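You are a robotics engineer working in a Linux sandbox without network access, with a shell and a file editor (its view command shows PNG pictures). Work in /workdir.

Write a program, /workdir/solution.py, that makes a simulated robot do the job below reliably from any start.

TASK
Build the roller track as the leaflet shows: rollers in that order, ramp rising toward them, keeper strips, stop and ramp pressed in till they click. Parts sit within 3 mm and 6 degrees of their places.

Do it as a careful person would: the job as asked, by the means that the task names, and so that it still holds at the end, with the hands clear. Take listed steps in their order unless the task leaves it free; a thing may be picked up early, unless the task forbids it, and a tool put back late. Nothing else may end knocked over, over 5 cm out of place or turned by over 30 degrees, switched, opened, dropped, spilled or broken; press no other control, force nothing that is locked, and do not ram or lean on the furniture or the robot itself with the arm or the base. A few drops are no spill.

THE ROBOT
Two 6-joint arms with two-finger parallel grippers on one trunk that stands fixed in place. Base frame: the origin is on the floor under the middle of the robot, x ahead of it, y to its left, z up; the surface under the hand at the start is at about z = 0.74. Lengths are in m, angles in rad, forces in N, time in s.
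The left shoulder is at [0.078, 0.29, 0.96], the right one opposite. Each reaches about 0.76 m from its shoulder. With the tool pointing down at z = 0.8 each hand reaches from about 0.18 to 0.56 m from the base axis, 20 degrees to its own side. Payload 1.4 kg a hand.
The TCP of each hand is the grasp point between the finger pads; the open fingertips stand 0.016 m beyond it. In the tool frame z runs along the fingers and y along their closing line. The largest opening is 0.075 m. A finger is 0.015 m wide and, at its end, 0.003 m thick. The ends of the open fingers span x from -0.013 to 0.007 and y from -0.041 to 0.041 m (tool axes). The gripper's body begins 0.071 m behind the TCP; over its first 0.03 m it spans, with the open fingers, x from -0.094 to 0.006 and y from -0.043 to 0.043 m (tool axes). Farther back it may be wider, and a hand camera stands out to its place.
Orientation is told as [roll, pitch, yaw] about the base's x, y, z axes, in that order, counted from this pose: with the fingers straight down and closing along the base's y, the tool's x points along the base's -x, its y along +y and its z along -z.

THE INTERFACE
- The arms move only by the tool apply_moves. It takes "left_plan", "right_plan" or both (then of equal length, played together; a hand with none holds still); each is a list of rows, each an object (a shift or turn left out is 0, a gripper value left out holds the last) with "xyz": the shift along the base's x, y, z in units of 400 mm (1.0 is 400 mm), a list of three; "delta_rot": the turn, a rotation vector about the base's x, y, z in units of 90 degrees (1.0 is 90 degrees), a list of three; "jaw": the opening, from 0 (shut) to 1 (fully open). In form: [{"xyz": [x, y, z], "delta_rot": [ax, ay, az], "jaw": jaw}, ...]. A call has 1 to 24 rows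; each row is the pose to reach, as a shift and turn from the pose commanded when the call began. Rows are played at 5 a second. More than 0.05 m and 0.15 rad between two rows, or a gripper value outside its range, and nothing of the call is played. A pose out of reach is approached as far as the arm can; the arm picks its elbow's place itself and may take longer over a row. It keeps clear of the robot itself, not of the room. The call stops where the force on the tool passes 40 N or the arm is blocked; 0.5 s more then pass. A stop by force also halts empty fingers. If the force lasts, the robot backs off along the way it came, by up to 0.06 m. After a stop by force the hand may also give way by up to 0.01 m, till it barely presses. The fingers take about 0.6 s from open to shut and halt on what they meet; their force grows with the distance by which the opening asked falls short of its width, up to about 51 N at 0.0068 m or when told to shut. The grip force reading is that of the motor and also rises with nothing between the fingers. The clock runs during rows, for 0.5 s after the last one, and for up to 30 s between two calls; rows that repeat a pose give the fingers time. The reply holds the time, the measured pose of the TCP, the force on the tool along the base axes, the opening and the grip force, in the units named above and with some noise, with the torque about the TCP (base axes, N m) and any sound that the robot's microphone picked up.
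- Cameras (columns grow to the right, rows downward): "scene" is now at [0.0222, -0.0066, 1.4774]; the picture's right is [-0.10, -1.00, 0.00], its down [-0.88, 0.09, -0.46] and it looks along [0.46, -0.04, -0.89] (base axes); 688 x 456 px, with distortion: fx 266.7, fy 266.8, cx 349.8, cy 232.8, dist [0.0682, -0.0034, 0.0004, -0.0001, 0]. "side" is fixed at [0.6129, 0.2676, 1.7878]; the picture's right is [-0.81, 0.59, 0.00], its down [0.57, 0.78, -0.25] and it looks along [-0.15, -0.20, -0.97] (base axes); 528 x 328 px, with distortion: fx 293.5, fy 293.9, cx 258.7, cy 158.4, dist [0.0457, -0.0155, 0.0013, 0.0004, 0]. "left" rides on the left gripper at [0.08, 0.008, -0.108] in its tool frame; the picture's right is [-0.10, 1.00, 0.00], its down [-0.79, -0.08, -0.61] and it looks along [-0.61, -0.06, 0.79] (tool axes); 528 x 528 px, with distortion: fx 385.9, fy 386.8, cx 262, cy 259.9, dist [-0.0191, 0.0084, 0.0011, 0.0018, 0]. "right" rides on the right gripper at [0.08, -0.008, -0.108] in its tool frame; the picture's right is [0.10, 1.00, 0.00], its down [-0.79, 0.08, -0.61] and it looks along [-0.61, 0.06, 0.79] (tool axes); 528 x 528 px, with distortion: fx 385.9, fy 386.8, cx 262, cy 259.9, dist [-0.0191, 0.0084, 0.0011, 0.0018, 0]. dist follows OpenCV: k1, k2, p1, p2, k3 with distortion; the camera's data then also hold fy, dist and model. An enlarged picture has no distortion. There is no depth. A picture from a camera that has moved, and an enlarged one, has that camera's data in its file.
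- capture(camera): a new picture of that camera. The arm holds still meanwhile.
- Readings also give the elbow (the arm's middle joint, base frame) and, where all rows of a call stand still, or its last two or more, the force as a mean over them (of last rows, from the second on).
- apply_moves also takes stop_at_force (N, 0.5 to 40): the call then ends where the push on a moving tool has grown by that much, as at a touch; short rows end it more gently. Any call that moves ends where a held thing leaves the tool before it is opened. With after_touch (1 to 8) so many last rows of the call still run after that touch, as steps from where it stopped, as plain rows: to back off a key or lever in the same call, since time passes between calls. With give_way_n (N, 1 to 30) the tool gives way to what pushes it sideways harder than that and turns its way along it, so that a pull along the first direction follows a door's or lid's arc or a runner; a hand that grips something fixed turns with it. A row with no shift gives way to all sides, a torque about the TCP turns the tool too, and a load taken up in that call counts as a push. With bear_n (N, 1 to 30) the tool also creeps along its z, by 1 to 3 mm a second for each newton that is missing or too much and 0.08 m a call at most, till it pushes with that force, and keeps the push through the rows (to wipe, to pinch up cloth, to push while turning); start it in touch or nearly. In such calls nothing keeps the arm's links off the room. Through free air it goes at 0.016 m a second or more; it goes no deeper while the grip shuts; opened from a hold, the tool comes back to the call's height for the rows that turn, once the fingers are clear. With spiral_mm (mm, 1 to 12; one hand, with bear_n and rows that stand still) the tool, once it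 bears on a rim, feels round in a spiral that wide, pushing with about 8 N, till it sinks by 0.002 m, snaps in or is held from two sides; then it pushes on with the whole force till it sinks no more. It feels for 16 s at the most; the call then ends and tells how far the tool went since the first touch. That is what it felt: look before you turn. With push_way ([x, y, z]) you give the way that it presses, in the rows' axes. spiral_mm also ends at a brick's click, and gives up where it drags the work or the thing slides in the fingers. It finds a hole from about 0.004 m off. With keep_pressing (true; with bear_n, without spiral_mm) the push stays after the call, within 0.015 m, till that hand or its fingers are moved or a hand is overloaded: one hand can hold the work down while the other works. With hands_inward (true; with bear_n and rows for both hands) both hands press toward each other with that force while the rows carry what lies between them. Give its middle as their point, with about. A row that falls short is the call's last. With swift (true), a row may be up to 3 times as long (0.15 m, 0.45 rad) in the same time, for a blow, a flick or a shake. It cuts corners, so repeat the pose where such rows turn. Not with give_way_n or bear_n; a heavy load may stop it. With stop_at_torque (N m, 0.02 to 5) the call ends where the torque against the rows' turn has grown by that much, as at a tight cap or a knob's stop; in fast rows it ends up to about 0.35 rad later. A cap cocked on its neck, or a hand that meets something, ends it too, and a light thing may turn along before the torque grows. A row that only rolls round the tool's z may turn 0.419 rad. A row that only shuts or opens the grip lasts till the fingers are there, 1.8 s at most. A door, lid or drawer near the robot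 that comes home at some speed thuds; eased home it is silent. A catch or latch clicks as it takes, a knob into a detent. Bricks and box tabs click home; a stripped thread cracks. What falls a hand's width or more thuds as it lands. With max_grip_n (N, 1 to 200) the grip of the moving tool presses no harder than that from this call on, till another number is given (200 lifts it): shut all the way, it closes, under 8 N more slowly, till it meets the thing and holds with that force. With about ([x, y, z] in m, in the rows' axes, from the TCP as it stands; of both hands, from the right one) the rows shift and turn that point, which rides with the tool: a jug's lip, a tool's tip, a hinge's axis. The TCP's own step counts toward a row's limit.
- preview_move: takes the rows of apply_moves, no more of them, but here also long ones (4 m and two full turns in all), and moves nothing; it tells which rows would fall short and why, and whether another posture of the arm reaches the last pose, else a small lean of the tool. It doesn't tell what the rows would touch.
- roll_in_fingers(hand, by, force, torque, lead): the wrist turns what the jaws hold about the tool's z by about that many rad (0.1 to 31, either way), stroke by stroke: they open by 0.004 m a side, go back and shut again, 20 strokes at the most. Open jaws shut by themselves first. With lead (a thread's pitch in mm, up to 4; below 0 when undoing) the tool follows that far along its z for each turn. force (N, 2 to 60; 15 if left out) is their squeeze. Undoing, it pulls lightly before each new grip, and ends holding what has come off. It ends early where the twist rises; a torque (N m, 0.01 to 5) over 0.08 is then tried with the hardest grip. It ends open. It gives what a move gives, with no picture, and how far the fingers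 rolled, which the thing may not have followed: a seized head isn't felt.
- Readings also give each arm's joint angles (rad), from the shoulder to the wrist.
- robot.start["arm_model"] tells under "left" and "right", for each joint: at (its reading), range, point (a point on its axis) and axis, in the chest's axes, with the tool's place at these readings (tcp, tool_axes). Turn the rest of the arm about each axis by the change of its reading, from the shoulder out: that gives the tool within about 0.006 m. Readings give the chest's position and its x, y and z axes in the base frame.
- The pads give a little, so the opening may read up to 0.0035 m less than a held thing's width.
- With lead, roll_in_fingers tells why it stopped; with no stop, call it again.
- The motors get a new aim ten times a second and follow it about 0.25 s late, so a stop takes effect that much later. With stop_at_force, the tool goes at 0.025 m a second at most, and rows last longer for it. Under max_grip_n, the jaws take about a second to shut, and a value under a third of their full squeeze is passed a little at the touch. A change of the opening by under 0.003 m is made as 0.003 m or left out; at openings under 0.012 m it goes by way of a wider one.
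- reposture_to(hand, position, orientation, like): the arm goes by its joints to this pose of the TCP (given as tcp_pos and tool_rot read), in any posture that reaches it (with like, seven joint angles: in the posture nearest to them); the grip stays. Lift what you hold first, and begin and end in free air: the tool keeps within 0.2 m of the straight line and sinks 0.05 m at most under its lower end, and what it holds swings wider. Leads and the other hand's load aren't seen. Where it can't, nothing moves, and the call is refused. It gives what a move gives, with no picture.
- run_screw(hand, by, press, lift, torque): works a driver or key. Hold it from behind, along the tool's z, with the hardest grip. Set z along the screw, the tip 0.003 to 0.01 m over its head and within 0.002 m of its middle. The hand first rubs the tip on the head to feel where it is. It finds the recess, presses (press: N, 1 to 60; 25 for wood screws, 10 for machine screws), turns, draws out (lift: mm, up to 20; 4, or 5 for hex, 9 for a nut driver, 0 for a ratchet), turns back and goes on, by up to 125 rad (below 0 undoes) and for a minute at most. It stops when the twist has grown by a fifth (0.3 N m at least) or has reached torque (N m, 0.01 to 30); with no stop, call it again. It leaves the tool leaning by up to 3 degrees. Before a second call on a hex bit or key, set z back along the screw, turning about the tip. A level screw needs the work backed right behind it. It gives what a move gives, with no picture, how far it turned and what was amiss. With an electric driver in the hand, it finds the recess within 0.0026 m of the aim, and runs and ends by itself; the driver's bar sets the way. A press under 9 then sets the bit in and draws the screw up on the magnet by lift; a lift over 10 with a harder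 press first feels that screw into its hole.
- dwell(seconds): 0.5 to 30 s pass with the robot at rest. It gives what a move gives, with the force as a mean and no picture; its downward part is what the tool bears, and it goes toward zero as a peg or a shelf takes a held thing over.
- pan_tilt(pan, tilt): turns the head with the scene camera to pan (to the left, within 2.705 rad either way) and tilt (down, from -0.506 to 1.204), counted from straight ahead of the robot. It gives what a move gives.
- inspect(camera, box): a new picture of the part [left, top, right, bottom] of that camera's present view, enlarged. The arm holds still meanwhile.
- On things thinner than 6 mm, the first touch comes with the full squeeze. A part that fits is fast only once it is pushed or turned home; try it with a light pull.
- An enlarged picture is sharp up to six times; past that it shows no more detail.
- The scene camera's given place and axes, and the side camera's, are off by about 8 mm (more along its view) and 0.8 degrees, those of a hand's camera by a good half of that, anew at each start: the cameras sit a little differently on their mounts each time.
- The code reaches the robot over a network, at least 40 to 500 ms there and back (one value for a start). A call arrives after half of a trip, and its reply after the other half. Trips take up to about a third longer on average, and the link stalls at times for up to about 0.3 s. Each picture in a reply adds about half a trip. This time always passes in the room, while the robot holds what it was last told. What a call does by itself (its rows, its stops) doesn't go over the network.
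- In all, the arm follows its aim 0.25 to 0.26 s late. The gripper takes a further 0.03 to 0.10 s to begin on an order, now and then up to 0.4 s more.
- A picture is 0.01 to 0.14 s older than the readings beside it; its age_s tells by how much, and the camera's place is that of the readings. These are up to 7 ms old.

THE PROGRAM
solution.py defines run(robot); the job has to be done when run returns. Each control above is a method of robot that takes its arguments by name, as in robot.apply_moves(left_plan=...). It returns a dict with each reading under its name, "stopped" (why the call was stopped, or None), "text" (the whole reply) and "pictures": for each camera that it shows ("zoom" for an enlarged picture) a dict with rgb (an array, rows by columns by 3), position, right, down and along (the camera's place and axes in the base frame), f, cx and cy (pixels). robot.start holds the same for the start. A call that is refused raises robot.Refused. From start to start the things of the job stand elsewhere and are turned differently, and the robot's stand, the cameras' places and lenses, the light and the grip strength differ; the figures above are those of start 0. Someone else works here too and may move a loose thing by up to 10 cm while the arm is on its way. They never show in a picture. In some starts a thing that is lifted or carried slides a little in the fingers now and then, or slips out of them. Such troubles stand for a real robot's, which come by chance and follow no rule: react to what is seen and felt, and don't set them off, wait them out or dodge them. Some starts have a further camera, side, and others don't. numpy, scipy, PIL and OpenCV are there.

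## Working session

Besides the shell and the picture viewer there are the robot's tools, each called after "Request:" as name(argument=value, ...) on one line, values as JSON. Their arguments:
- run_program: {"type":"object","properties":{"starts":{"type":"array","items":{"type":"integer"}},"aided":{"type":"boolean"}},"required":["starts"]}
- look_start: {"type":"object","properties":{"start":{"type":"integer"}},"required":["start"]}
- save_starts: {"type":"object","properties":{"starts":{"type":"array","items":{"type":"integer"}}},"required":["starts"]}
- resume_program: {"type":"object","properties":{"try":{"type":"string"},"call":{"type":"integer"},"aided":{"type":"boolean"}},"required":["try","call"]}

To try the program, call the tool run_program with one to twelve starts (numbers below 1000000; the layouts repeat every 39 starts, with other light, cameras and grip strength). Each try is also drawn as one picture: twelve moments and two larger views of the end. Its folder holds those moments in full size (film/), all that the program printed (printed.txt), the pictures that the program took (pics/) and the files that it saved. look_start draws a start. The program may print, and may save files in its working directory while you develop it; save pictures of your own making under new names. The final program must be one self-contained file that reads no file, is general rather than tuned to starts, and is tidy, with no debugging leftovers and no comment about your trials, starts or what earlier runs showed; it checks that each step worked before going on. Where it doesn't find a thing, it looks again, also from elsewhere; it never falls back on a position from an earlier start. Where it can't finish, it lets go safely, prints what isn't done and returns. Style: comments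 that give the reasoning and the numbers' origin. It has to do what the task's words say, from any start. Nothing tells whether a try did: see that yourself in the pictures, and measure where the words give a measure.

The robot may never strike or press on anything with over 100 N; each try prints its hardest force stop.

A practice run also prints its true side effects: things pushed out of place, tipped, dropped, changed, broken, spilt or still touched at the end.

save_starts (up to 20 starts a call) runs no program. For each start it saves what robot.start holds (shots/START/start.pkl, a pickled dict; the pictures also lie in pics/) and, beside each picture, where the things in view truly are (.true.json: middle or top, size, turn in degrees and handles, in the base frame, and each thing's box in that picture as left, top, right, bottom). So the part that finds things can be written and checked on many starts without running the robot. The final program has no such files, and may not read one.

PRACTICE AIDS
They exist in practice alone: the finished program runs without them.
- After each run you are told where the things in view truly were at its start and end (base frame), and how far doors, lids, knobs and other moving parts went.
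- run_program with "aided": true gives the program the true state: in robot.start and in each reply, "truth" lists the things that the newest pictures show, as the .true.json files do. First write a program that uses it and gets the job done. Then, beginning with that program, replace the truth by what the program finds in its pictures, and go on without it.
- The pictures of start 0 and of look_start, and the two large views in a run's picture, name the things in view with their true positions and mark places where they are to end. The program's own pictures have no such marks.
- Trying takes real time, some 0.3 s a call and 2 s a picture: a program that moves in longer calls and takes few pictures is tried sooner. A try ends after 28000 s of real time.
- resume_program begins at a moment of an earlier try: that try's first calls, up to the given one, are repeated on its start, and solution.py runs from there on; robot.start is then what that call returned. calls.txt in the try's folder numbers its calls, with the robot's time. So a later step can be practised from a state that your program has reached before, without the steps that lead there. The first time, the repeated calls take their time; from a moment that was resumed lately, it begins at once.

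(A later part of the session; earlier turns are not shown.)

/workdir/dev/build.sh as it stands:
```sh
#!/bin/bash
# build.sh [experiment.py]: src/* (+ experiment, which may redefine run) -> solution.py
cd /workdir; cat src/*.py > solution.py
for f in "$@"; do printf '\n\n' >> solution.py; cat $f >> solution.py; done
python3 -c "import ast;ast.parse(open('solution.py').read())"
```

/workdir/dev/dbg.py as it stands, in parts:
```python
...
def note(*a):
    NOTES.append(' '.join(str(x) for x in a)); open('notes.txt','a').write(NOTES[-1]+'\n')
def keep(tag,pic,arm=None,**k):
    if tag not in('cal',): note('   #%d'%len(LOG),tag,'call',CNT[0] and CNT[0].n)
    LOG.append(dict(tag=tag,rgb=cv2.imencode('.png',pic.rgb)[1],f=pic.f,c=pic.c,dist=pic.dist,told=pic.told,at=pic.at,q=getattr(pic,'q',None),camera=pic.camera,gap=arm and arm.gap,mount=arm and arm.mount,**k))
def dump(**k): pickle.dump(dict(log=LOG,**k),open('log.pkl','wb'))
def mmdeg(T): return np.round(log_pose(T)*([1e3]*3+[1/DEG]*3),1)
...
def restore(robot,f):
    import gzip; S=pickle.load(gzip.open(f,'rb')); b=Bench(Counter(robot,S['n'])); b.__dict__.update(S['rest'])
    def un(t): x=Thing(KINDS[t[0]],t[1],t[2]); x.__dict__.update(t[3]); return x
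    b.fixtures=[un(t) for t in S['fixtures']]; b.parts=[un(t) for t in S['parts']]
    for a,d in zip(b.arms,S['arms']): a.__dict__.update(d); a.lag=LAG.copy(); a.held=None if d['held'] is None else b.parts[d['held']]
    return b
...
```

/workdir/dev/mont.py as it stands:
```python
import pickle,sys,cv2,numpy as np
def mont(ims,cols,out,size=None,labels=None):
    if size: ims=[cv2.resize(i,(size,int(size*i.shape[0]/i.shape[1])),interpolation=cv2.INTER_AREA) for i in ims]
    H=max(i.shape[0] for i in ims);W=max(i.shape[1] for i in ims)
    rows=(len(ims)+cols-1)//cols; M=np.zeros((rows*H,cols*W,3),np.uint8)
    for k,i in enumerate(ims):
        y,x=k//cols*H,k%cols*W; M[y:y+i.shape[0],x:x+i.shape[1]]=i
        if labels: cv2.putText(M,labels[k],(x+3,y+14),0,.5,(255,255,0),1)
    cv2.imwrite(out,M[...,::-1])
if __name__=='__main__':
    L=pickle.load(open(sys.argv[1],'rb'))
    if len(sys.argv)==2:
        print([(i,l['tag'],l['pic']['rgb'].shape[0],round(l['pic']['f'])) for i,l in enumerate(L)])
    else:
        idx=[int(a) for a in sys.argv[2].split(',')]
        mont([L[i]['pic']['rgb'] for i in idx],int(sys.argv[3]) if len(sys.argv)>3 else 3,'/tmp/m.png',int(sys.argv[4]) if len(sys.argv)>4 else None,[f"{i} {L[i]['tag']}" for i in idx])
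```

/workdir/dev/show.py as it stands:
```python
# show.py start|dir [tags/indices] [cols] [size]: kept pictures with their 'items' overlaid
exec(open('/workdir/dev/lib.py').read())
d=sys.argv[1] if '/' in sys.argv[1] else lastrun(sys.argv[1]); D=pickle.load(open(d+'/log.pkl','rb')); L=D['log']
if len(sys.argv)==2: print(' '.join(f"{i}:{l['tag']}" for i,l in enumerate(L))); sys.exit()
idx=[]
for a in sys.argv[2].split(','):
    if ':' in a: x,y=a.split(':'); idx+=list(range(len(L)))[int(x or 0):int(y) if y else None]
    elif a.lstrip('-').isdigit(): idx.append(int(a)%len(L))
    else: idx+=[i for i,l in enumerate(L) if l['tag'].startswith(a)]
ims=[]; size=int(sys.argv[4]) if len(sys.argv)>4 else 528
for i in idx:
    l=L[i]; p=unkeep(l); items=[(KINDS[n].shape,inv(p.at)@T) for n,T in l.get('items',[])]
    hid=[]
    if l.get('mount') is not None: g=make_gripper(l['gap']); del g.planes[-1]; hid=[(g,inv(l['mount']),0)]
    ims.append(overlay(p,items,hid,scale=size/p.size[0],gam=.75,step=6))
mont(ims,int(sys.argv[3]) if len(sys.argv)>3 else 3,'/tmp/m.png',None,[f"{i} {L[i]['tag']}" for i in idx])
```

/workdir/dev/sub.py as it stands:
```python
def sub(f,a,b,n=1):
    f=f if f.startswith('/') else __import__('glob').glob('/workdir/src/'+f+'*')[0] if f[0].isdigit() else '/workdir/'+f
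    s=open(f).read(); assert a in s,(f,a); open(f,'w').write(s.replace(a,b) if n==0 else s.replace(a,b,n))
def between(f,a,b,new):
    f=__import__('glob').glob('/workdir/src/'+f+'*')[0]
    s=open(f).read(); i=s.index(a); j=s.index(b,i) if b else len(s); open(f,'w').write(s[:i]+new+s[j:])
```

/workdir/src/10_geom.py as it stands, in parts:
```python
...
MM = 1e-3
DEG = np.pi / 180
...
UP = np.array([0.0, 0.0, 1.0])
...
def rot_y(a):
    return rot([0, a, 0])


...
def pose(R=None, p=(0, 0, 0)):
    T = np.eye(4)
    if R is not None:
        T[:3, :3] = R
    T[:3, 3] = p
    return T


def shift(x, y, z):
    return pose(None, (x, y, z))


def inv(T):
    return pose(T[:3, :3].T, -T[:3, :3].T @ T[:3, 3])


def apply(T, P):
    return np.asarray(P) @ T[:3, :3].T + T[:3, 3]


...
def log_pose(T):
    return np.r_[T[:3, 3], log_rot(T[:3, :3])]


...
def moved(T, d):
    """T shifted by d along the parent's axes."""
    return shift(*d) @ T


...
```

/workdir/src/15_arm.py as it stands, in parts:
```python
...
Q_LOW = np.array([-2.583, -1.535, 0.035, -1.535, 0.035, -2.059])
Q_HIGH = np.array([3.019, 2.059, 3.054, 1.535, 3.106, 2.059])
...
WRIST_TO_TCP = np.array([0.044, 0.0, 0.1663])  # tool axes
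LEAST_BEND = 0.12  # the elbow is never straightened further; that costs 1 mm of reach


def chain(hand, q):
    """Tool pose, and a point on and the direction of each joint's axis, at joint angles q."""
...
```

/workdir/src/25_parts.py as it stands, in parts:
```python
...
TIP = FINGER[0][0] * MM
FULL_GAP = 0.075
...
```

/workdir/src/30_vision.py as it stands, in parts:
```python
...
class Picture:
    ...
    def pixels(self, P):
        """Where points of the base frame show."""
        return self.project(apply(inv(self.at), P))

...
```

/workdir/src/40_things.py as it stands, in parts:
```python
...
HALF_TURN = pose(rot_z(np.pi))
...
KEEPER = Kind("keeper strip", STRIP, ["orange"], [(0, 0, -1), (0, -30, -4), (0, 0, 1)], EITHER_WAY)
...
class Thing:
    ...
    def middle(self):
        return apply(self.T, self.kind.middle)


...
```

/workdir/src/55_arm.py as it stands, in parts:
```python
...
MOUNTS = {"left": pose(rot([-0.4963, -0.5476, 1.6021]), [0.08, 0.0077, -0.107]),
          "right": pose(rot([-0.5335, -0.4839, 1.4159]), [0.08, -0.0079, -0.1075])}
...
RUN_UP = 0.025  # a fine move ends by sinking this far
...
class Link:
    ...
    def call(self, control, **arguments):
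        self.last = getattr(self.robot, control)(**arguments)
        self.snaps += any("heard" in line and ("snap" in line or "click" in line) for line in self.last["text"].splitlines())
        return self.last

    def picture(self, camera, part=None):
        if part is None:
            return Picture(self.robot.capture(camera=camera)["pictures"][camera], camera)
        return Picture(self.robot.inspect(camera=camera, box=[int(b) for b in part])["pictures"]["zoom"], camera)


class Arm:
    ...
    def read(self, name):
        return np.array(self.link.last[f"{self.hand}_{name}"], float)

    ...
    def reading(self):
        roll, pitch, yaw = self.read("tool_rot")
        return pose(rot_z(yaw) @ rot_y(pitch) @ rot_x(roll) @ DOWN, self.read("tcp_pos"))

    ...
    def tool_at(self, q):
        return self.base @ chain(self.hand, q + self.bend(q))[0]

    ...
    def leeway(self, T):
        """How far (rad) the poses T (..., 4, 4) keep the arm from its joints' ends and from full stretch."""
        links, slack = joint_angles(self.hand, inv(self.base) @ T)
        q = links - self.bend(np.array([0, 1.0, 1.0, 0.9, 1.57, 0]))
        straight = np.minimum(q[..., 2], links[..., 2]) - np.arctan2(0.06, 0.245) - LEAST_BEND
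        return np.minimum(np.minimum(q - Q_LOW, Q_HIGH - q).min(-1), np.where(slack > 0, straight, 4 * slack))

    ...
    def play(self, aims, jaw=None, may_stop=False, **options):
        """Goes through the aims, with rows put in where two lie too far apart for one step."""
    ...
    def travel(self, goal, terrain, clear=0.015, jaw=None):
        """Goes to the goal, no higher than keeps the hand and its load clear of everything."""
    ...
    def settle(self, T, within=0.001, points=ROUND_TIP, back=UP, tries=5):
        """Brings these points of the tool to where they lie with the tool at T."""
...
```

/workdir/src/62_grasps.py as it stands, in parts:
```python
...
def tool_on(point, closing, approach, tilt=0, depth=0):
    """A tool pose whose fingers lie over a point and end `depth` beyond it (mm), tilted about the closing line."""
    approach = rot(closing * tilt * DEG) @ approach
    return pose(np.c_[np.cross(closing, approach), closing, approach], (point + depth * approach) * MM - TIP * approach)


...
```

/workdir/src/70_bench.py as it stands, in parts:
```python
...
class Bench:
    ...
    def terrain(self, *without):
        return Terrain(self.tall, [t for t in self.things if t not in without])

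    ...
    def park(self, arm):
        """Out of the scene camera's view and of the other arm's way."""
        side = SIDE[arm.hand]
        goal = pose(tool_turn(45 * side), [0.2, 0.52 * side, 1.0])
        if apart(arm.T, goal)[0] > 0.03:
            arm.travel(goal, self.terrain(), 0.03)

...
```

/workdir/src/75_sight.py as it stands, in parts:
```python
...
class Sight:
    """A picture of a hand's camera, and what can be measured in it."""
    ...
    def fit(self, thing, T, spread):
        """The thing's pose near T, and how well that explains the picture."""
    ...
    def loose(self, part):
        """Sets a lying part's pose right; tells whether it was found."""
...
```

```bash
cd /workdir; cat > /tmp/a.py <<'E'
exec(open('/workdir/dev/lib.py').read())
L=pickle.load(open('/workdir/runs/021_start0/log.pkl','rb'))['log']
for i,l in enumerate(L):
    T=chain(l['camera'],l['q'])[0]@MOUNTS[l['camera']]
    print(i,l['tag'],l['camera'],np.round(l['q'],3),np.round(log_pose(inv(T)@l['told'])*([1e3]*3+[1/DEG]*3),1))
E
python3 /tmp/a.py; grep -n settle runs/021_start0/notes.txt | tail -2; python3 dev/show.py runs/021_start0 -2: 2 700
```

```text
0 loose right [0.264 1.222 0.747 0.931 1.575 1.647] [ 0.3 -0.9 -0.3 -0.1 -0.   0. ]
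1 held right [0.263 1.208 0.793 0.937 1.578 1.648] [ 0.1 -0.5 -0.7 -0.   0.1  0.1]
2 held right [0.46  0.8   1.413 0.904 0.642 0.06 ] [ 0.6  0.1  0.8 -0.  -0.  -0.1]
3 held right [0.462 0.803 1.414 0.905 0.642 0.06 ] [ 0.7  0.1  0.9 -0.  -0.1 -0.1]
4 offered left [ 0.912 -0.22   2.637 -0.112  1.409 -1.753] [-1.   1.4 -0.4 -0.1 -0.   0.1]
5 held left [ 0.94  -0.003  2.59  -0.297  1.418 -1.731] [-1.1  1.5  0.  -0.  -0.   0.1]
6 held left [0.369 0.463 1.863 0.775 1.568 1.87 ] [ 1.5  0.6  0.4  0.  -0.1  0. ]
7 loose left [0.373 0.481 1.879 0.764 1.567 1.869] [ 1.2  0.8  0.5  0.  -0.   0. ]
8 loose left [0.048 1.329 0.521 1.108 1.584 1.606] [ 2.9 -0.1  1.4  0.1  0.2  0.2]
9 loose left [0.082 1.193 0.771 0.901 1.592 1.639] [ 1.6  0.9  0.3  0.1 -0.   0.1]
48:  settle left 0 [-0.4 -1.1  1.4] 0.21
52:  settle left 0 [-0.   0.1 -5.5] 0.36
```

View /tmp/m.png

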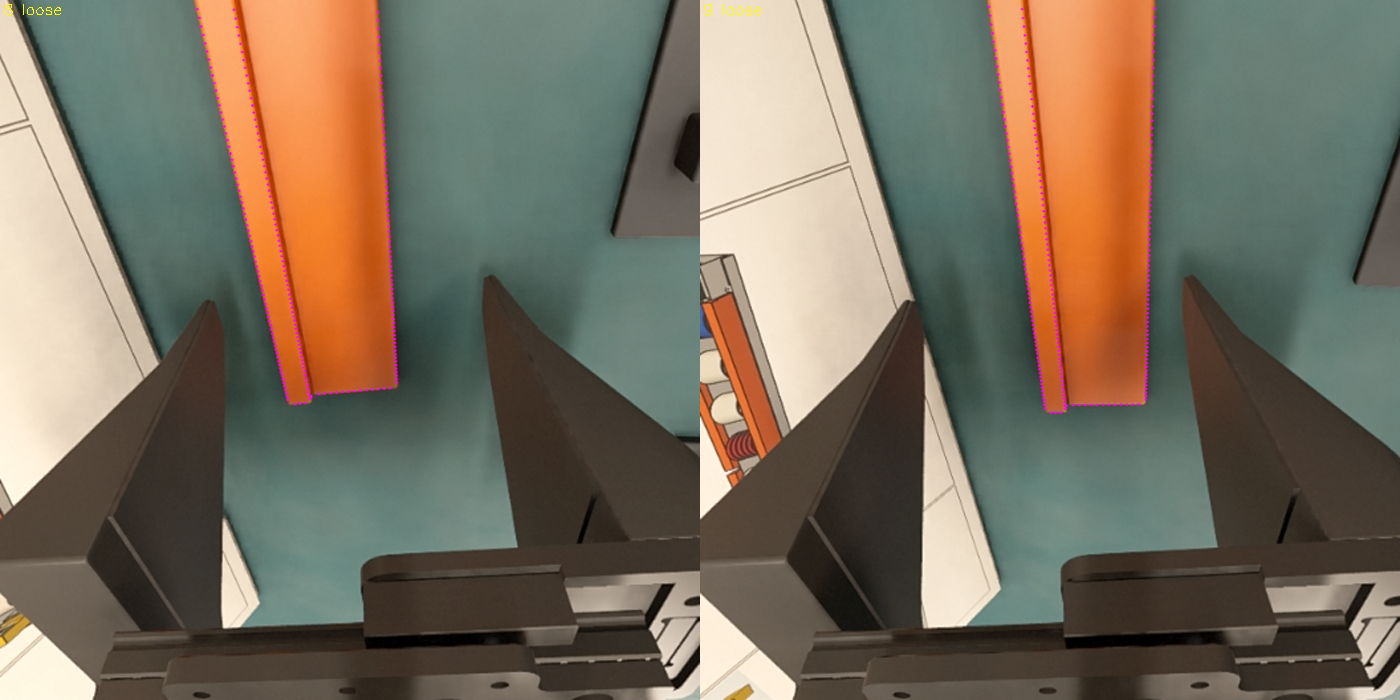

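```bash
cd /workdir; tail -5 runs/021_start0/calls.txt; cat > dev/x_7.py <<'E'
def run(robot):
    b=restore(robot,'/workdir/runs/018_start0/cp_strips2.pkl'); t0=time.time()
    try:
        p=max((p for p in b.parts if p.kind is KEEPER),key=lambda p:p.middle[0]); T0=p.T.copy(); arm=b.arms[0]; b.park(b.arms[1])
        for n,(x,lean,h) in enumerate(((60,0,30),(60,4,30),(60,8,30),(60,15,30),(60,0,30),(60,-2,30),(60,0,50),(60,4,30))):
            p.T=T0.copy()
            T=T0@tool_on(np.array([x,0,19]),UP,-Y)
            if T[2,2]>0: T=T0@HALF_TURN@tool_on(np.array([-x,0,19]),UP,-Y)
            T=min((T,T@HALF_TURN),key=lambda T:-arm.leeway(T))
            tip=apply(T,[0,0,TIP]); T=shift(*tip)@pose(rot_y(-lean*DEG))@shift(*-tip)@T; T=moved(T,h*MM*UP)
            arm.travel(moved(T,RUN_UP*UP),b.terrain(),jaw=FULL_GAP); arm.settle(T,tries=2)
            note(n,x,lean,h,'tip',tip,'q',arm.q,'read',arm.read('joint angles'),'F',arm.read('ft_force'),arm.read('torque'),'leeway',arm.leeway(T))
            s=Sight(b,arm); s.loose(p); note('  told',mmdeg(inv(arm.reading@MOUNTS['left'])@s.pic.told))
            b.link.call('dwell',seconds=1.5); s=Sight(b,arm); p.T=T0.copy(); s.loose(p); note('  told',mmdeg(inv(arm.reading@MOUNTS['left'])@s.pic.told),arm.q)
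            if n==0:
                for cam in('side','scene'):
                    w=b.link.picture(cam); u=w.pixels(tip+.05*UP); keep('out',b.link.picture(cam,np.r_[u-[60,45],u+[60,45]].clip(0)))
    except Exception: note(traceback.format_exc()); print('failed')
    finally: print('time',b.link.last['time_s'],time.time()-t0); dump()
E
dev/build.sh dev/dbg.py dev/x_7.py
```

```text
530 1205.2 s capture
531 1207.3 s apply_moves
532 1209.2 s apply_moves
533 1212.1 s apply_moves
534 1212.5 s capture
```

Request:
resume_program(try="018_start0", call=463, aided=true)

```text
start 0: the program ran to its end; ended at 1127 s after 59 calls; force stops 0; side effects: none; picture: runs/022_start0/film.png
truly, at the start (base frame, m): track channel middle [0.367, 0.03, 0.756], turned -92.0 degrees; plain roller middle [0.306, 0.335, 0.763], turned 0.0 degrees; brake roller middle [0.372, -0.335, 0.763], turned 0.0 degrees; plain roller middle [0.437, 0.335, 0.763], turned 0.0 degrees; plain roller middle [0.504, 0.335, 0.763], turned 0.0 degrees; brake roller middle [0.503, -0.335, 0.763], turned 0.0 degrees; plain roller middle [0.437, -0.335, 0.763], turned 0.0 degrees; plain roller middle [0.305, -0.335, 0.763], turned 0.0 degrees; entry roller middle [0.371, 0.335, 0.763], turned 0.0 degrees; keeper strip middle [0.635, 0.174, 0.745], turned 91.0 degrees; keeper strip middle [0.486, 0.136, 0.763], turned 73.0 degrees; keeper strip middle [0.49, -0.135, 0.763], turned -90.0 degrees; keeper strip middle [0.603, -0.068, 0.745], turned 101.0 degrees; carton stop middle [0.251, -0.124, 0.751], turned -154.0 degrees; entry ramp middle [0.257, 0.185, 0.755], turned -75.0 degrees
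truly, at the end (base frame, m): track channel middle [0.367, 0.03, 0.756], turned -92.0 degrees; plain roller middle [0.373, 0.212, 0.765], turned -91.0 degrees; brake roller middle [0.372, 0.16, 0.765], turned 88.0 degrees; plain roller middle [0.37, 0.108, 0.765], turned -92.0 degrees; plain roller middle [0.368, 0.056, 0.765], turned -92.0 degrees; brake roller middle [0.366, 0.004, 0.765], turned 88.0 degrees; plain roller middle [0.365, -0.048, 0.765], turned 88.0 degrees; plain roller middle [0.363, -0.1, 0.765], turned 88.0 degrees; entry roller middle [0.361, -0.152, 0.765], turned -92.0 degrees; keeper strip middle [0.635, 0.174, 0.745], turned 91.0 degrees; keeper strip middle [0.343, 0.135, 0.762], turned 88.0 degrees; keeper strip middle [0.336, -0.073, 0.762], turned -92.0 degrees; keeper strip middle [0.603, -0.068, 0.745], turned 101.0 degrees; carton stop middle [0.251, -0.124, 0.751], turned -154.0 degrees; entry ramp middle [0.257, 0.185, 0.755], turned -75.0 degrees; leaflet middle [0.795, 0.235, 0.873], turned -89.0 degrees
time 1126.1 49.274091720581055
```

```bash
cd /workdir; cut -c1-260 $(ls -d runs/* | tail -1)/notes.txt | grep -v '^  *[~^]*$' | grep -v '^   #'
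```

```text
  settle left 1 [ 2.  -0.3  4.6] 0.67
0 60 0 30 tip [0.6343 0.2409 0.7453] q [0.0513 1.3328 0.4518 1.1887 1.5898 1.6106] read [0.051 1.33  0.    0.459 1.185 1.59  1.611] F [ 4.9 -0.1 -0.4] [-0.01  0.06 -0.02] leeway 0.08373479701683051
 loose keeper strip [0.89 0.28] [-0.2 -1.2 -0.1] [11.4  2.9 -0.5]
  told [ 2.8 -0.6  1.7  0.1  0.3  0.2]
 loose keeper strip [0.87 0.54] [-0.1 -0.7 -0.1] [ 8.3  2.2 -2.1]
  told [ 1.1  1.2  0.3  0.1 -0.1 -0. ] [0.0522 1.3213 0.4774 1.1775 1.5908 1.6115]
  settle left 1 [-0.7 -0.7 -3.1] 0.54
1 60 4 30 tip [0.6343 0.2409 0.7453] q [0.0507 1.1453 0.8105 0.9284 1.5909 1.6119] read [0.051 1.145 0.    0.81  0.929 1.59  1.613] F [ 1.2  0.1 -0.7] [-0.01  0.06 -0.03] leeway 0.4374266653290001
 loose keeper strip [0.78 0.56] [1.9 0.5 0.5] [-0.9 -5.5  1.8]
  told [ 1.4  0.8  0.3  0.1 -0.1 -0.1]
 loose keeper strip [0.86 0.57] [-0.2 -0.5 -0.2] [ 0.9  1.8 -3.4]
  told [ 1.2  1.   0.3  0.1 -0.1 -0. ] [0.0513 1.1445 0.8138 0.9259 1.5911 1.6125]
  settle left 0 [ 0.1  0.2 -2. ] 0.31
2 60 8 30 tip [0.6343 0.2409 0.7453] q [0.0521 1.0523 1.0145 0.7514 1.59   1.6122] read [0.052 1.051 0.    1.016 0.75  1.592 1.613] F [0.8 0.2 0.5] [-0.02  0.03 -0.04] leeway 0.45046737053395214
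 loose keeper strip [0.87 0.36] [-0.5 -0.7 -0.3] [ 0.1  1.9 -3.2]
  told [ 1.6  0.8  0.2 -0.  -0.1  0. ]
 loose keeper strip [0.87 0.37] [-0.1 -1.3 -0.1] [ 0.1  1.2 -2.8]
  told [ 1.5  0.9  0.2 -0.  -0.1  0. ] [0.0527 1.0529 1.0145 0.7517 1.5901 1.6128]
  settle left 0 [ 0.3 -0.5  1.4] 0.31
3 60 15 30 tip [0.6343 0.2409 0.7453] q [0.0536 0.9492 1.2689 0.4862 1.5988 1.6094] read [0.054 0.949 0.    1.271 0.485 1.597 1.609] F [0.  0.1 1.3] [-0.01  0.04 -0.02] leeway 0.44963282558376316
 loose keeper strip [0.76 0.44] [ 0.9 -0.5  0.3] [-0.4  0.5 -2.4]
  told [ 1.6  1.1 -0.1  0.1 -0.1 -0. ]
 loose keeper strip [0.75 0.43] [ 0.8 -0.6  0.2] [-0.5  0.6 -2.4]
  told [ 1.3  0.9 -0.2  0.1 -0.  -0.1] [0.0538 0.9493 1.2701 0.4849 1.598  1.6077]
  settle left 1 [-1.3  1.2 -9.9] 0.81
4 60 0 30 tip [0.6343 0.2409 0.7453] q [0.0509 1.3016 0.4615 1.1857 1.5812 1.6086] read [0.051 1.3   0.    0.463 1.185 1.581 1.607] F [0.9 0.3 0.7] [-0.02  0.02  0.  ] leeway 0.08373479701683051
 loose keeper strip [0.88 0.56] [ 0.  -0.5 -0. ] [ 8.2  1.5 -2.3]
  told [ 1.4  1.   0.3  0.  -0.1 -0. ]
 loose keeper strip [0.87 0.55] [ 0.1 -0.4 -0. ] [ 8.3  1.6 -2.4]
  told [ 1.4  0.9  0.1  0.  -0.1 -0. ] [0.0509 1.2997 0.4666 1.1826 1.5812 1.6086]
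  settle left 1 [ 7.6 -0.2  4.1] 0.10
5 60 -2 30 tip [0.6343 0.2409 0.7453] q [0.0497 1.3461 0.4215 1.2294 1.5829 1.6053] read [0.051 1.342 0.    0.431 1.225 1.583 1.606] F [-8.8  0.7 -1.1] [ 0.02  0.02 -0.01] leeway -0.02750916609646259
 loose keeper strip [0.48 0.36] [ 0.5 -0.4  0.1] [ 5.2 -1.  -0.2]
  told [ 1.7  0.6  0.3 -0.  -0.1 -0. ]
 loose keeper strip [0.47 0.38] [ 0.  -0.4 -0.1] [ 3.2 -1.2  0.6]
  told [ 1.6  0.6  0.4 -0.  -0.1 -0. ] [0.0499 1.3441 0.4254 1.2274 1.5829 1.6055]
  settle left 1 [25.3 -1.2 28.9] 6.38
6 60 0 50 tip [0.6343 0.2409 0.7453] q [0.0506 1.3529 0.4219 1.3013 1.5871 1.6046] read [0.051 1.346 0.    0.436 1.293 1.587 1.606] F [-21.1   1.4  -1.3] [-0.03 -0.01 -0.06] leeway -0.004366108251527834
 loose keeper strip [0.42 0.23] [-1.2 -1.2 -0.7] [3.1 1.1 0.1]
  told [ 1.4  0.4  0.5 -0.  -0.1 -0.1]
 loose keeper strip [0.42 0.23] [-0.6 -0.9 -0.5] [3.1 0.2 0.2]
  told [ 1.4  0.4  0.5 -0.  -0.1 -0.1] [0.051  1.353  0.4225 1.3006 1.5871 1.605 ]
  settle left 1 [0.  0.4 0.1] 0.25
7 60 4 30 tip [0.6343 0.2409 0.7453] q [0.0509 1.1614 0.7904 0.9421 1.5847 1.6055] read [0.051 1.161 0.    0.791 0.941 1.585 1.606] F [ 1.4 -0.4  0.4] [-0.06  0.07 -0.03] leeway 0.4374266653290001
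 loose keeper strip [0.86 0.53] [ 0.1 -0.2 -0.2] [ 1.5  1.4 -3.2]
  told [ 1.6  0.8  0.4  0.  -0.1 -0. ]
 loose keeper strip [0.86 0.58] [-0.1 -0.3 -0.3] [ 1.6  1.7 -3.4]
  told [ 1.5  0.7  0.3  0.  -0.1  0. ] [0.0511 1.1604 0.794  0.9395 1.5848 1.6057]
```

```bash
cd /workdir; python3 dev/show.py runs/022_start0 out,0,12,14 3 600
```

```text
(no output)
```

View /tmp/m.png

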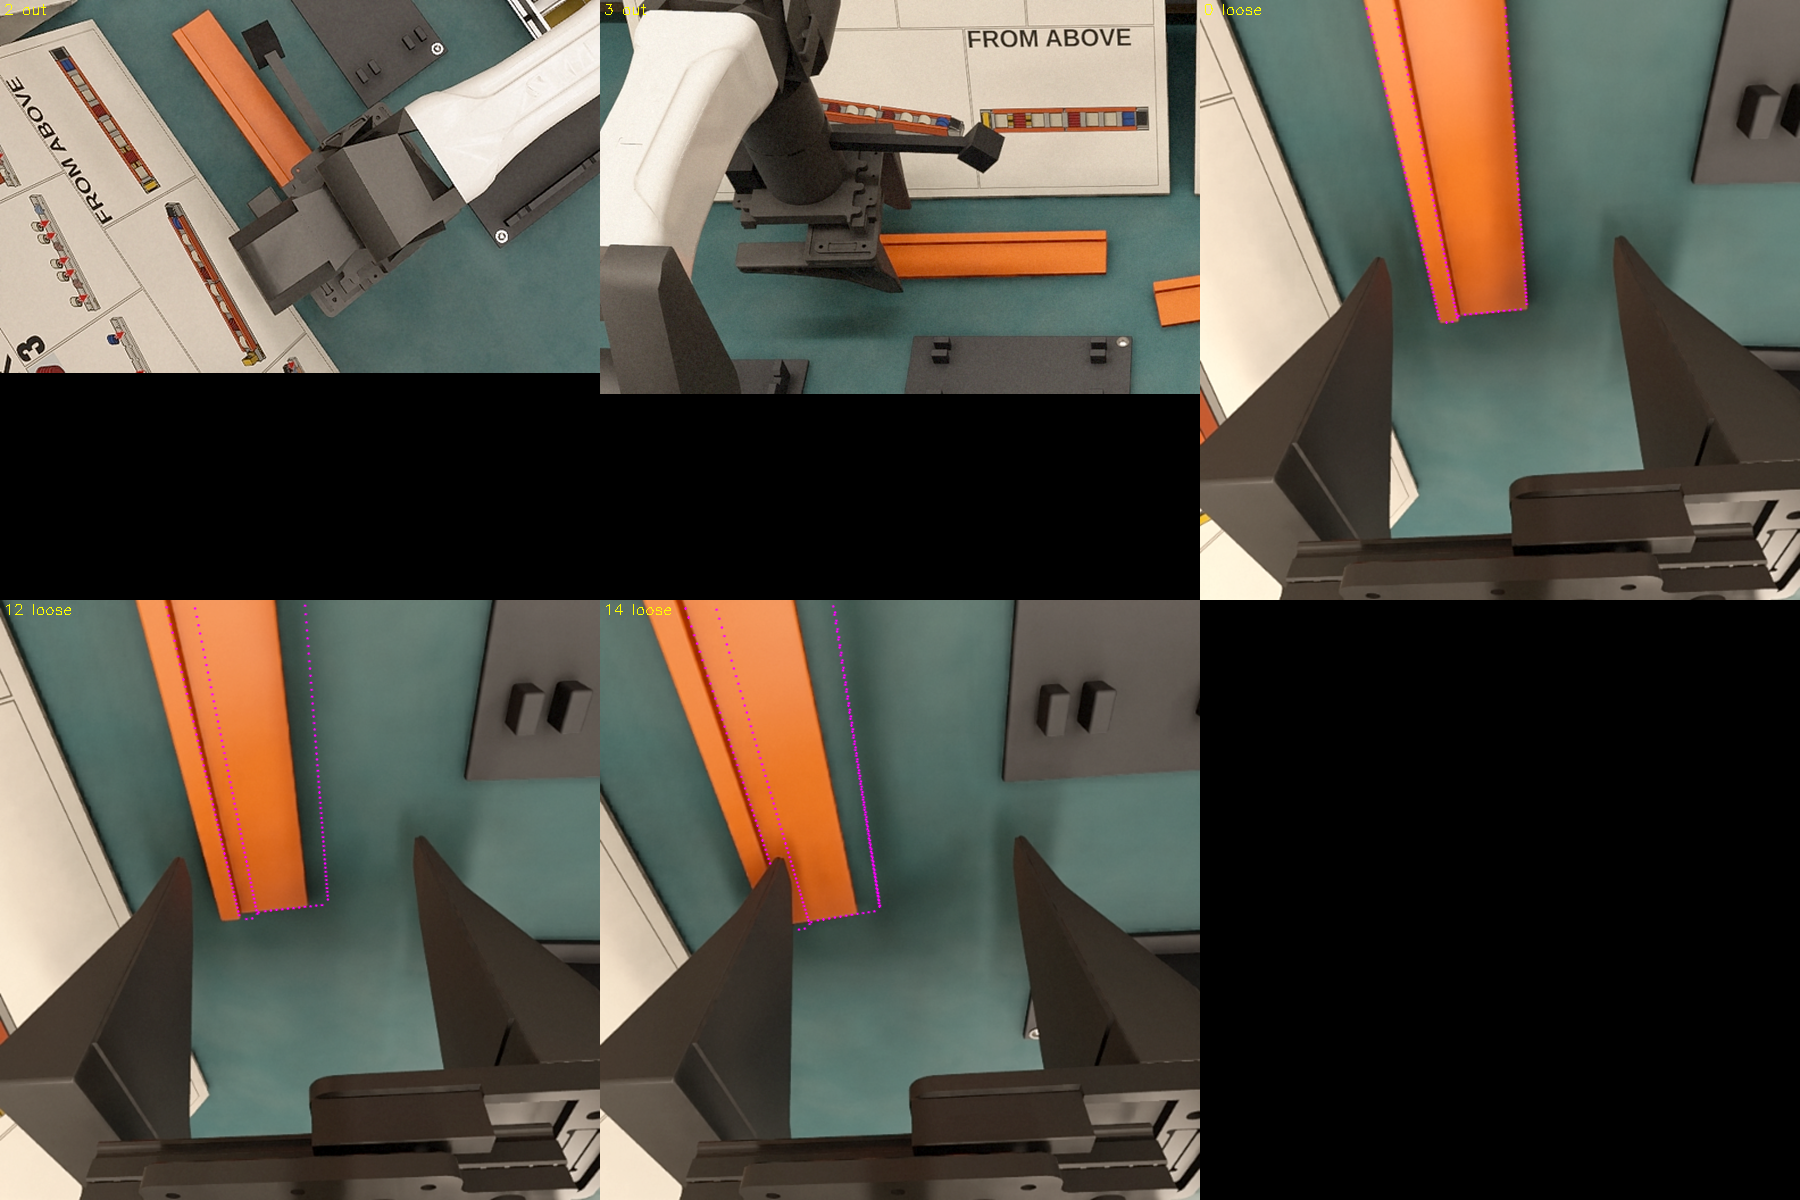

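```bash
cd /workdir; cat > dev/x_7.py <<'E'
def run(robot):
    b=restore(robot,'/workdir/runs/018_start0/cp_strips2.pkl'); t0=time.time()
    try:
        p=max((p for p in b.parts if p.kind is KEEPER),key=lambda p:p.middle[0]); T0=p.T.copy(); arm=b.arms[0]; b.park(b.arms[1])
        def go(q):
            r=arm.play([chain('left',np.array(q))[0]]*3); 
            note('aim',q,'read',arm.read('joint angles')[[1,3,4]],'F',arm.read('ft_force'),arm.read('torque'),[l for l in r['text'].split('\n') if not l.startswith(('time_s','left_','right_','chest','head ','truth'))])
            p.T=T0.copy(); s=Sight(b,arm); T,sc=s.fit(p,p.T,play(KEEPER,p.T,[.01,.003,.002],np.array([1.5,1.5,3])*DEG)); note('    ',round(sc,2),np.round((T-T0)[:3,3]*1e3,1))
        arm.travel(arm.tool_at(np.array([.05,1.0,.9,.9,1.59,1.61])),b.terrain(),jaw=FULL_GAP)
        for pitch in(2.75,3.0):
            for q3 in(.9,.7,.6,.5,.4,.3,.5,.7):
                q2=1.5-q3/2-(.04 if pitch>2.9 else 0); go([.05,round(q2,3),q3,round(pitch-q2-q3,3),1.59,1.61])
    except Exception: note(traceback.format_exc()); print('failed')
    finally: print('time',b.link.last['time_s'],time.time()-t0); dump()
E
dev/build.sh dev/dbg.py dev/x_7.py
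```

```text
(no output)
```

Request:
resume_program(try="018_start0", call=463, aided=true)

```text
start 0: the program ran to its end; ended at 1061 s after 34 calls; force stops 0; side effects: none; picture: runs/023_start0/film.png
truly, at the start (base frame, m): track channel middle [0.367, 0.03, 0.756], turned -92.0 degrees; plain roller middle [0.306, 0.335, 0.763], turned 0.0 degrees; brake roller middle [0.372, -0.335, 0.763], turned 0.0 degrees; plain roller middle [0.437, 0.335, 0.763], turned 0.0 degrees; plain roller middle [0.504, 0.335, 0.763], turned 0.0 degrees; brake roller middle [0.503, -0.335, 0.763], turned 0.0 degrees; plain roller middle [0.437, -0.335, 0.763], turned 0.0 degrees; plain roller middle [0.305, -0.335, 0.763], turned 0.0 degrees; entry roller middle [0.371, 0.335, 0.763], turned 0.0 degrees; keeper strip middle [0.635, 0.174, 0.745], turned 91.0 degrees; keeper strip middle [0.486, 0.136, 0.763], turned 73.0 degrees; keeper strip middle [0.49, -0.135, 0.763], turned -90.0 degrees; keeper strip middle [0.603, -0.068, 0.745], turned 101.0 degrees; carton stop middle [0.251, -0.124, 0.751], turned -154.0 degrees; entry ramp middle [0.257, 0.185, 0.755], turned -75.0 degrees
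truly, at the end (base frame, m): track channel middle [0.367, 0.03, 0.756], turned -92.0 degrees; plain roller middle [0.373, 0.212, 0.765], turned -91.0 degrees; brake roller middle [0.372, 0.16, 0.765], turned 88.0 degrees; plain roller middle [0.37, 0.108, 0.765], turned -92.0 degrees; plain roller middle [0.368, 0.056, 0.765], turned -92.0 degrees; brake roller middle [0.366, 0.004, 0.765], turned 88.0 degrees; plain roller middle [0.365, -0.048, 0.765], turned 88.0 degrees; plain roller middle [0.363, -0.1, 0.765], turned 88.0 degrees; entry roller middle [0.361, -0.152, 0.765], turned -92.0 degrees; keeper strip middle [0.635, 0.174, 0.745], turned 91.0 degrees; keeper strip middle [0.343, 0.135, 0.762], turned 88.0 degrees; keeper strip middle [0.336, -0.073, 0.762], turned -92.0 degrees; keeper strip middle [0.603, -0.068, 0.745], turned 101.0 degrees; carton stop middle [0.251, -0.124, 0.751], turned -154.0 degrees; entry ramp middle [0.257, 0.185, 0.755], turned -75.0 degrees; leaflet middle [0.795, 0.235, 0.873], turned -89.0 degrees
time 1060.2 24.864475965499878
```

```bash
cd /workdir; cut -c1-420 $(ls -d runs/* | tail -1)/notes.txt | grep -v '^  *[~^]*$' | grep -v '^   #'
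```

```text
aim [0.05, 1.05, 0.9, 0.8, 1.59, 1.61] read [1.031 0.911 0.805] F [-4.   0.  -0.9] [-0.02  0.08 -0.02] ["left joints allow a turn about the tool's z of: [0.698, -0.349]"]
     0.93 [ 0.2  4.7 -5.1]
aim [0.05, 1.15, 0.7, 0.9, 1.59, 1.61] read [1.134 0.714 0.89 ] F [-3.  -1.  -0.4] [-0.02  0.03 -0.04] ["left joints allow a turn about the tool's z of: [0.349, -0.349]"]
     0.97 [ 1.5  4.1 -2.9]
aim [0.05, 1.2, 0.6, 0.95, 1.59, 1.61] read [1.183 0.621 0.937] F [-6.   0.7 -0.7] [-0.02 -0.01 -0.05] ["left joints allow a turn about the tool's z of: [0.175, -0.349]"]
     0.98 [ 2.3  3.5 -2.7]
aim [0.05, 1.25, 0.5, 1.0, 1.59, 1.61] read [1.229 0.518 0.986] F [-5.8  0.4  0.8] [ 0.   -0.03 -0.04] ["left joints allow a turn about the tool's z of: [0.0, -0.349]"]
     0.97 [ 4.8  4.2 -3. ]
aim [0.05, 1.3, 0.4, 1.05, 1.59, 1.61] read [1.278 0.431 1.04 ] F [-0.3 -0.9 -0.2] [ 0.02  0.05 -0.01] ["left joints allow a turn about the tool's z of: [0.0, -0.349]"]
     0.97 [10.   3.4 -1.8]
aim [0.05, 1.35, 0.3, 1.1, 1.59, 1.61] read [1.297 0.438 1.052] F [-15.2   0.8  -1.9] [ 0.   -0.01 -0.05] ["left joints allow a turn about the tool's z of: [0.0, -0.349]"]
     0.97 [11.9  4.2 -2. ]
aim [0.05, 1.25, 0.5, 1.0, 1.59, 1.61] read [1.272 0.496 1.019] F [ 6.5 -0.2 -1.3] [0.06 0.04 0.  ] ["left joints allow a turn about the tool's z of: [0.0, -0.349]"]
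     0.67 [-9.1  4.4 -3.2]
aim [0.05, 1.15, 0.7, 0.9, 1.59, 1.61] read [1.171 0.691 0.909] F [7.  0.3 0. ] [0.   0.04 0.01] ["left joints allow a turn about the tool's z of: [0.349, -0.349]"]
     0.95 [ 4.7  5.2 -1.6]
aim [0.05, 1.01, 0.9, 1.09, 1.59, 1.61] read [1.019 0.908 1.087] F [ 4.  -1.3 -1.2] [ 0.02  0.02 -0.01] ["left joints allow a turn about the tool's z of: [0.698, -0.349]"]
     0.82 [ 2.8  4.3 -2.9]
aim [0.05, 1.11, 0.7, 1.19, 1.59, 1.61] read [1.073 0.747 1.162] F [-6.9  1.2 -0.5] [-0.04 -0.04  0.02] ["left joints allow a turn about the tool's z of: [0.349, -0.349]"]
     0.91 [ 2.2  4.1 -4. ]
aim [0.05, 1.16, 0.6, 1.24, 1.59, 1.61] read [1.134 0.635 1.218] F [-5.3 -0.4 -0.9] [-0.01 -0.05 -0.05] ["left joints allow a turn about the tool's z of: [0.175, -0.349]"]
     0.93 [ 3.2  3.7 -3.3]
aim [0.05, 1.21, 0.5, 1.29, 1.59, 1.61] read [1.182 0.543 1.265] F [-5.1  1.7 -0.5] [ 0.01 -0.03  0.  ] ["left joints allow a turn about the tool's z of: [0.0, -0.349]"]
     0.95 [ 5.8  4.7 -4.7]
aim [0.05, 1.26, 0.4, 1.34, 1.59, 1.61] read [1.211 0.478 1.293] F [-5.8 -0.3 -1. ] [ 0.   -0.05 -0.01] ["left joints allow a turn about the tool's z of: [0.0, -0.349]"]
     0.94 [ 7.8  5.  -4.8]
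aim [0.05, 1.31, 0.3, 1.39, 1.59, 1.61] read [1.241 0.412 1.323] F [-5.1  0.   0.5] [ 0.01 -0.08 -0.03] ["left joints allow a turn about the tool's z of: [0.0, -0.349]"]
     0.94 [11.   4.7 -5. ]
aim [0.05, 1.21, 0.5, 1.29, 1.59, 1.61] read [1.23  0.515 1.292] F [ 7.1 -1.4 -0.6] [ 0.    0.07 -0.02] ["left joints allow a turn about the tool's z of: [0.0, -0.349]"]
     0.87 [-2.5  4.3 -9.6]
aim [0.05, 1.11, 0.7, 1.19, 1.59, 1.61] read [1.119 0.705 1.192] F [ 6.  -0.7  0.2] [-0.03  0.03 -0.03] ["left joints allow a turn about the tool's z of: [0.349, -0.349]"]
     0.89 [ 6.   3.5 -0.9]
```

```bash
cd /workdir
python3 - <<'E'
exec(open('dev/sub.py').read())
sub('15','''LEAST_BEND = 0.12  # the elbow is never straightened further; that costs 1 mm of reach
''','''LEAST_BEND = 0.12  # the elbow is never straightened further; that costs 1 mm of reach
WORKING_BEND = 0.38  # with the elbow straighter than this the readings stray by up to a centimetre
''')
sub('55','''- np.arctan2(0.06, 0.245) - LEAST_BEND
        return np.minimum(np.minimum(q - Q_LOW, Q_HIGH - q).min(-1), np.where(slack > 0, straight, 4 * slack))''','''- np.arctan2(0.06, 0.245) - WORKING_BEND
        return np.minimum(np.minimum(q - Q_LOW, Q_HIGH - q).min(-1), np.where(straight > 0, straight, 4 * (slack - 0.008)))''')
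E
cat dev/t_pick.py; (python3 dev/t_pick.py $(seq 0 19) > /tmp/p1.txt &  python3 dev/t_pick.py $(seq 20 38) > /tmp/p2.txt; wait); cat /tmp/p1.txt /tmp/p2.txt | cut -c1-200
```

```text
exec(open('/workdir/dev/offline.py').read())
print({k:len(g.at) for k,g in zip('r s st ra'.split(),GRASPS.values())})
for s in map(int,sys.argv[1:]) if len(sys.argv)>1 else range(39):
    b=layout(s)
    for p in b.parts:
        if p.kind is not KEEPER: continue
        g=GRASPS[p.shape]; lying=p.T[2,2]<.9
        ter=b.terrain(p,*[u for u in b.parts if u.kind.round or (lying and u.kind is KEEPER and u.T[2,2]>.9)])
        T=p.T@g.at
        c=np.array([hand_costs(a,ter,T,g.span)+g.cost+NEVER*(a.leeway(shift(0,0,.03)@T)<0) for a in b.arms])
        k,i=np.unravel_index(c.argmin(),c.shape)
        if c.min()>8:
            need=None
            for d in range(0,100,5):
                T2=shift(-d*MM,0,0)@T
                if min((hand_costs(a,EMPTY:=globals().get('EMPTY') or Terrain(b.tall*0,[]),T2,g.span)+NEVER*(a.leeway(shift(0,0,.03)@T2)<0)).min() for a in b.arms)<NEVER: need=d;break
            print(s,np.round(p.middle,3),'headdir',np.round(p.T[:3,2],1),'cost %.1f'%c.min(),describe(KEEPER,i) if c.min()<NEVER else '','need',need)
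{'r': 36, 's': 3448, 'st': 148, 'ra': 240}
1 [0.689 0.038 0.748] headdir [-0.9  0.5  0.1] cost 9.7 w8 tip[80  6 34] dir[-0.71 -0.68 -0.18] lean0 need 0
2 [ 0.658 -0.252  0.745] headdir [1.  0.1 0.1] cost 8.3 w38 tip[20  5 19] dir[ 0.5  -0.86  0.11] lean15 need 0
6 [ 0.628 -0.242  0.747] headdir [1.  0.1 0. ] cost 8.7 w38 tip[-40   5  19] dir[-0.5  -0.86  0.11] lean15 need 0
7 [0.71  0.081 0.745] headdir [-1.   0.2  0.1] cost 1000.1  need 5
7 [ 0.695 -0.297  0.745] headdir [ 1.  -0.2  0.1] cost 1008.3  need 5
9 [ 0.714 -0.377  0.745] headdir [-1.  -0.2  0.1] cost 8.3 w8 tip[ 0  0 34] dir[ 0.   -0.77 -0.64] lean0 need 0
{'r': 36, 's': 3448, 'st': 148, 'ra': 240}
23 [0.685 0.212 0.747] headdir [ 1.  -0.2  0. ] cost 1012.6  need 5
23 [ 0.68  -0.074  0.747] headdir [-1.  -0.2  0.2] cost 10.0 w8 tip[40  0 34] dir[ 0.   -0.77 -0.64] lean0 need 0
24 [ 0.669 -0.021  0.745] headdir [1.  0.  0.1] cost 1008.1  need 15
30 [ 0.678 -0.05   0.745] headdir [-1.   0.1  0.1] cost 8.2 w8 tip[20  2 34] dir[-0.26 -0.81 -0.53] lean0 need 0
32 [0.709 0.12  0.745] headdir [-1.   0.1  0.1] cost 9.2 w8 tip[-20   0  34] dir[ 0.   -0.77 -0.64] lean0 need 0
32 [ 0.717 -0.225  0.745] headdir [ 1.  -0.2  0.1] cost 1009.0  need 20
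34 [0.691 0.073 0.745] headdir [ 1.  -0.1  0.1] cost 1012.7  need 30
34 [ 0.719 -0.215  0.745] headdir [-1.  -0.1  0.1] cost 8.7 w8 tip[20  0 34] dir[ 0.   -0.77 -0.64] lean0 need 0
35 [ 0.629 -0.333  0.747] headdir [1.  0.1 0. ] cost 8.8 w38 tip[-40   5  19] dir[-0.5  -0.86  0.11] lean15 need 0
36 [ 0.735 -0.189  0.745] headdir [-1.  -0.1  0.1] cost 1001.0  need 5
```

```bash
cd /workdir; python3 dev/layouts.py
```

```text
(no output)
```

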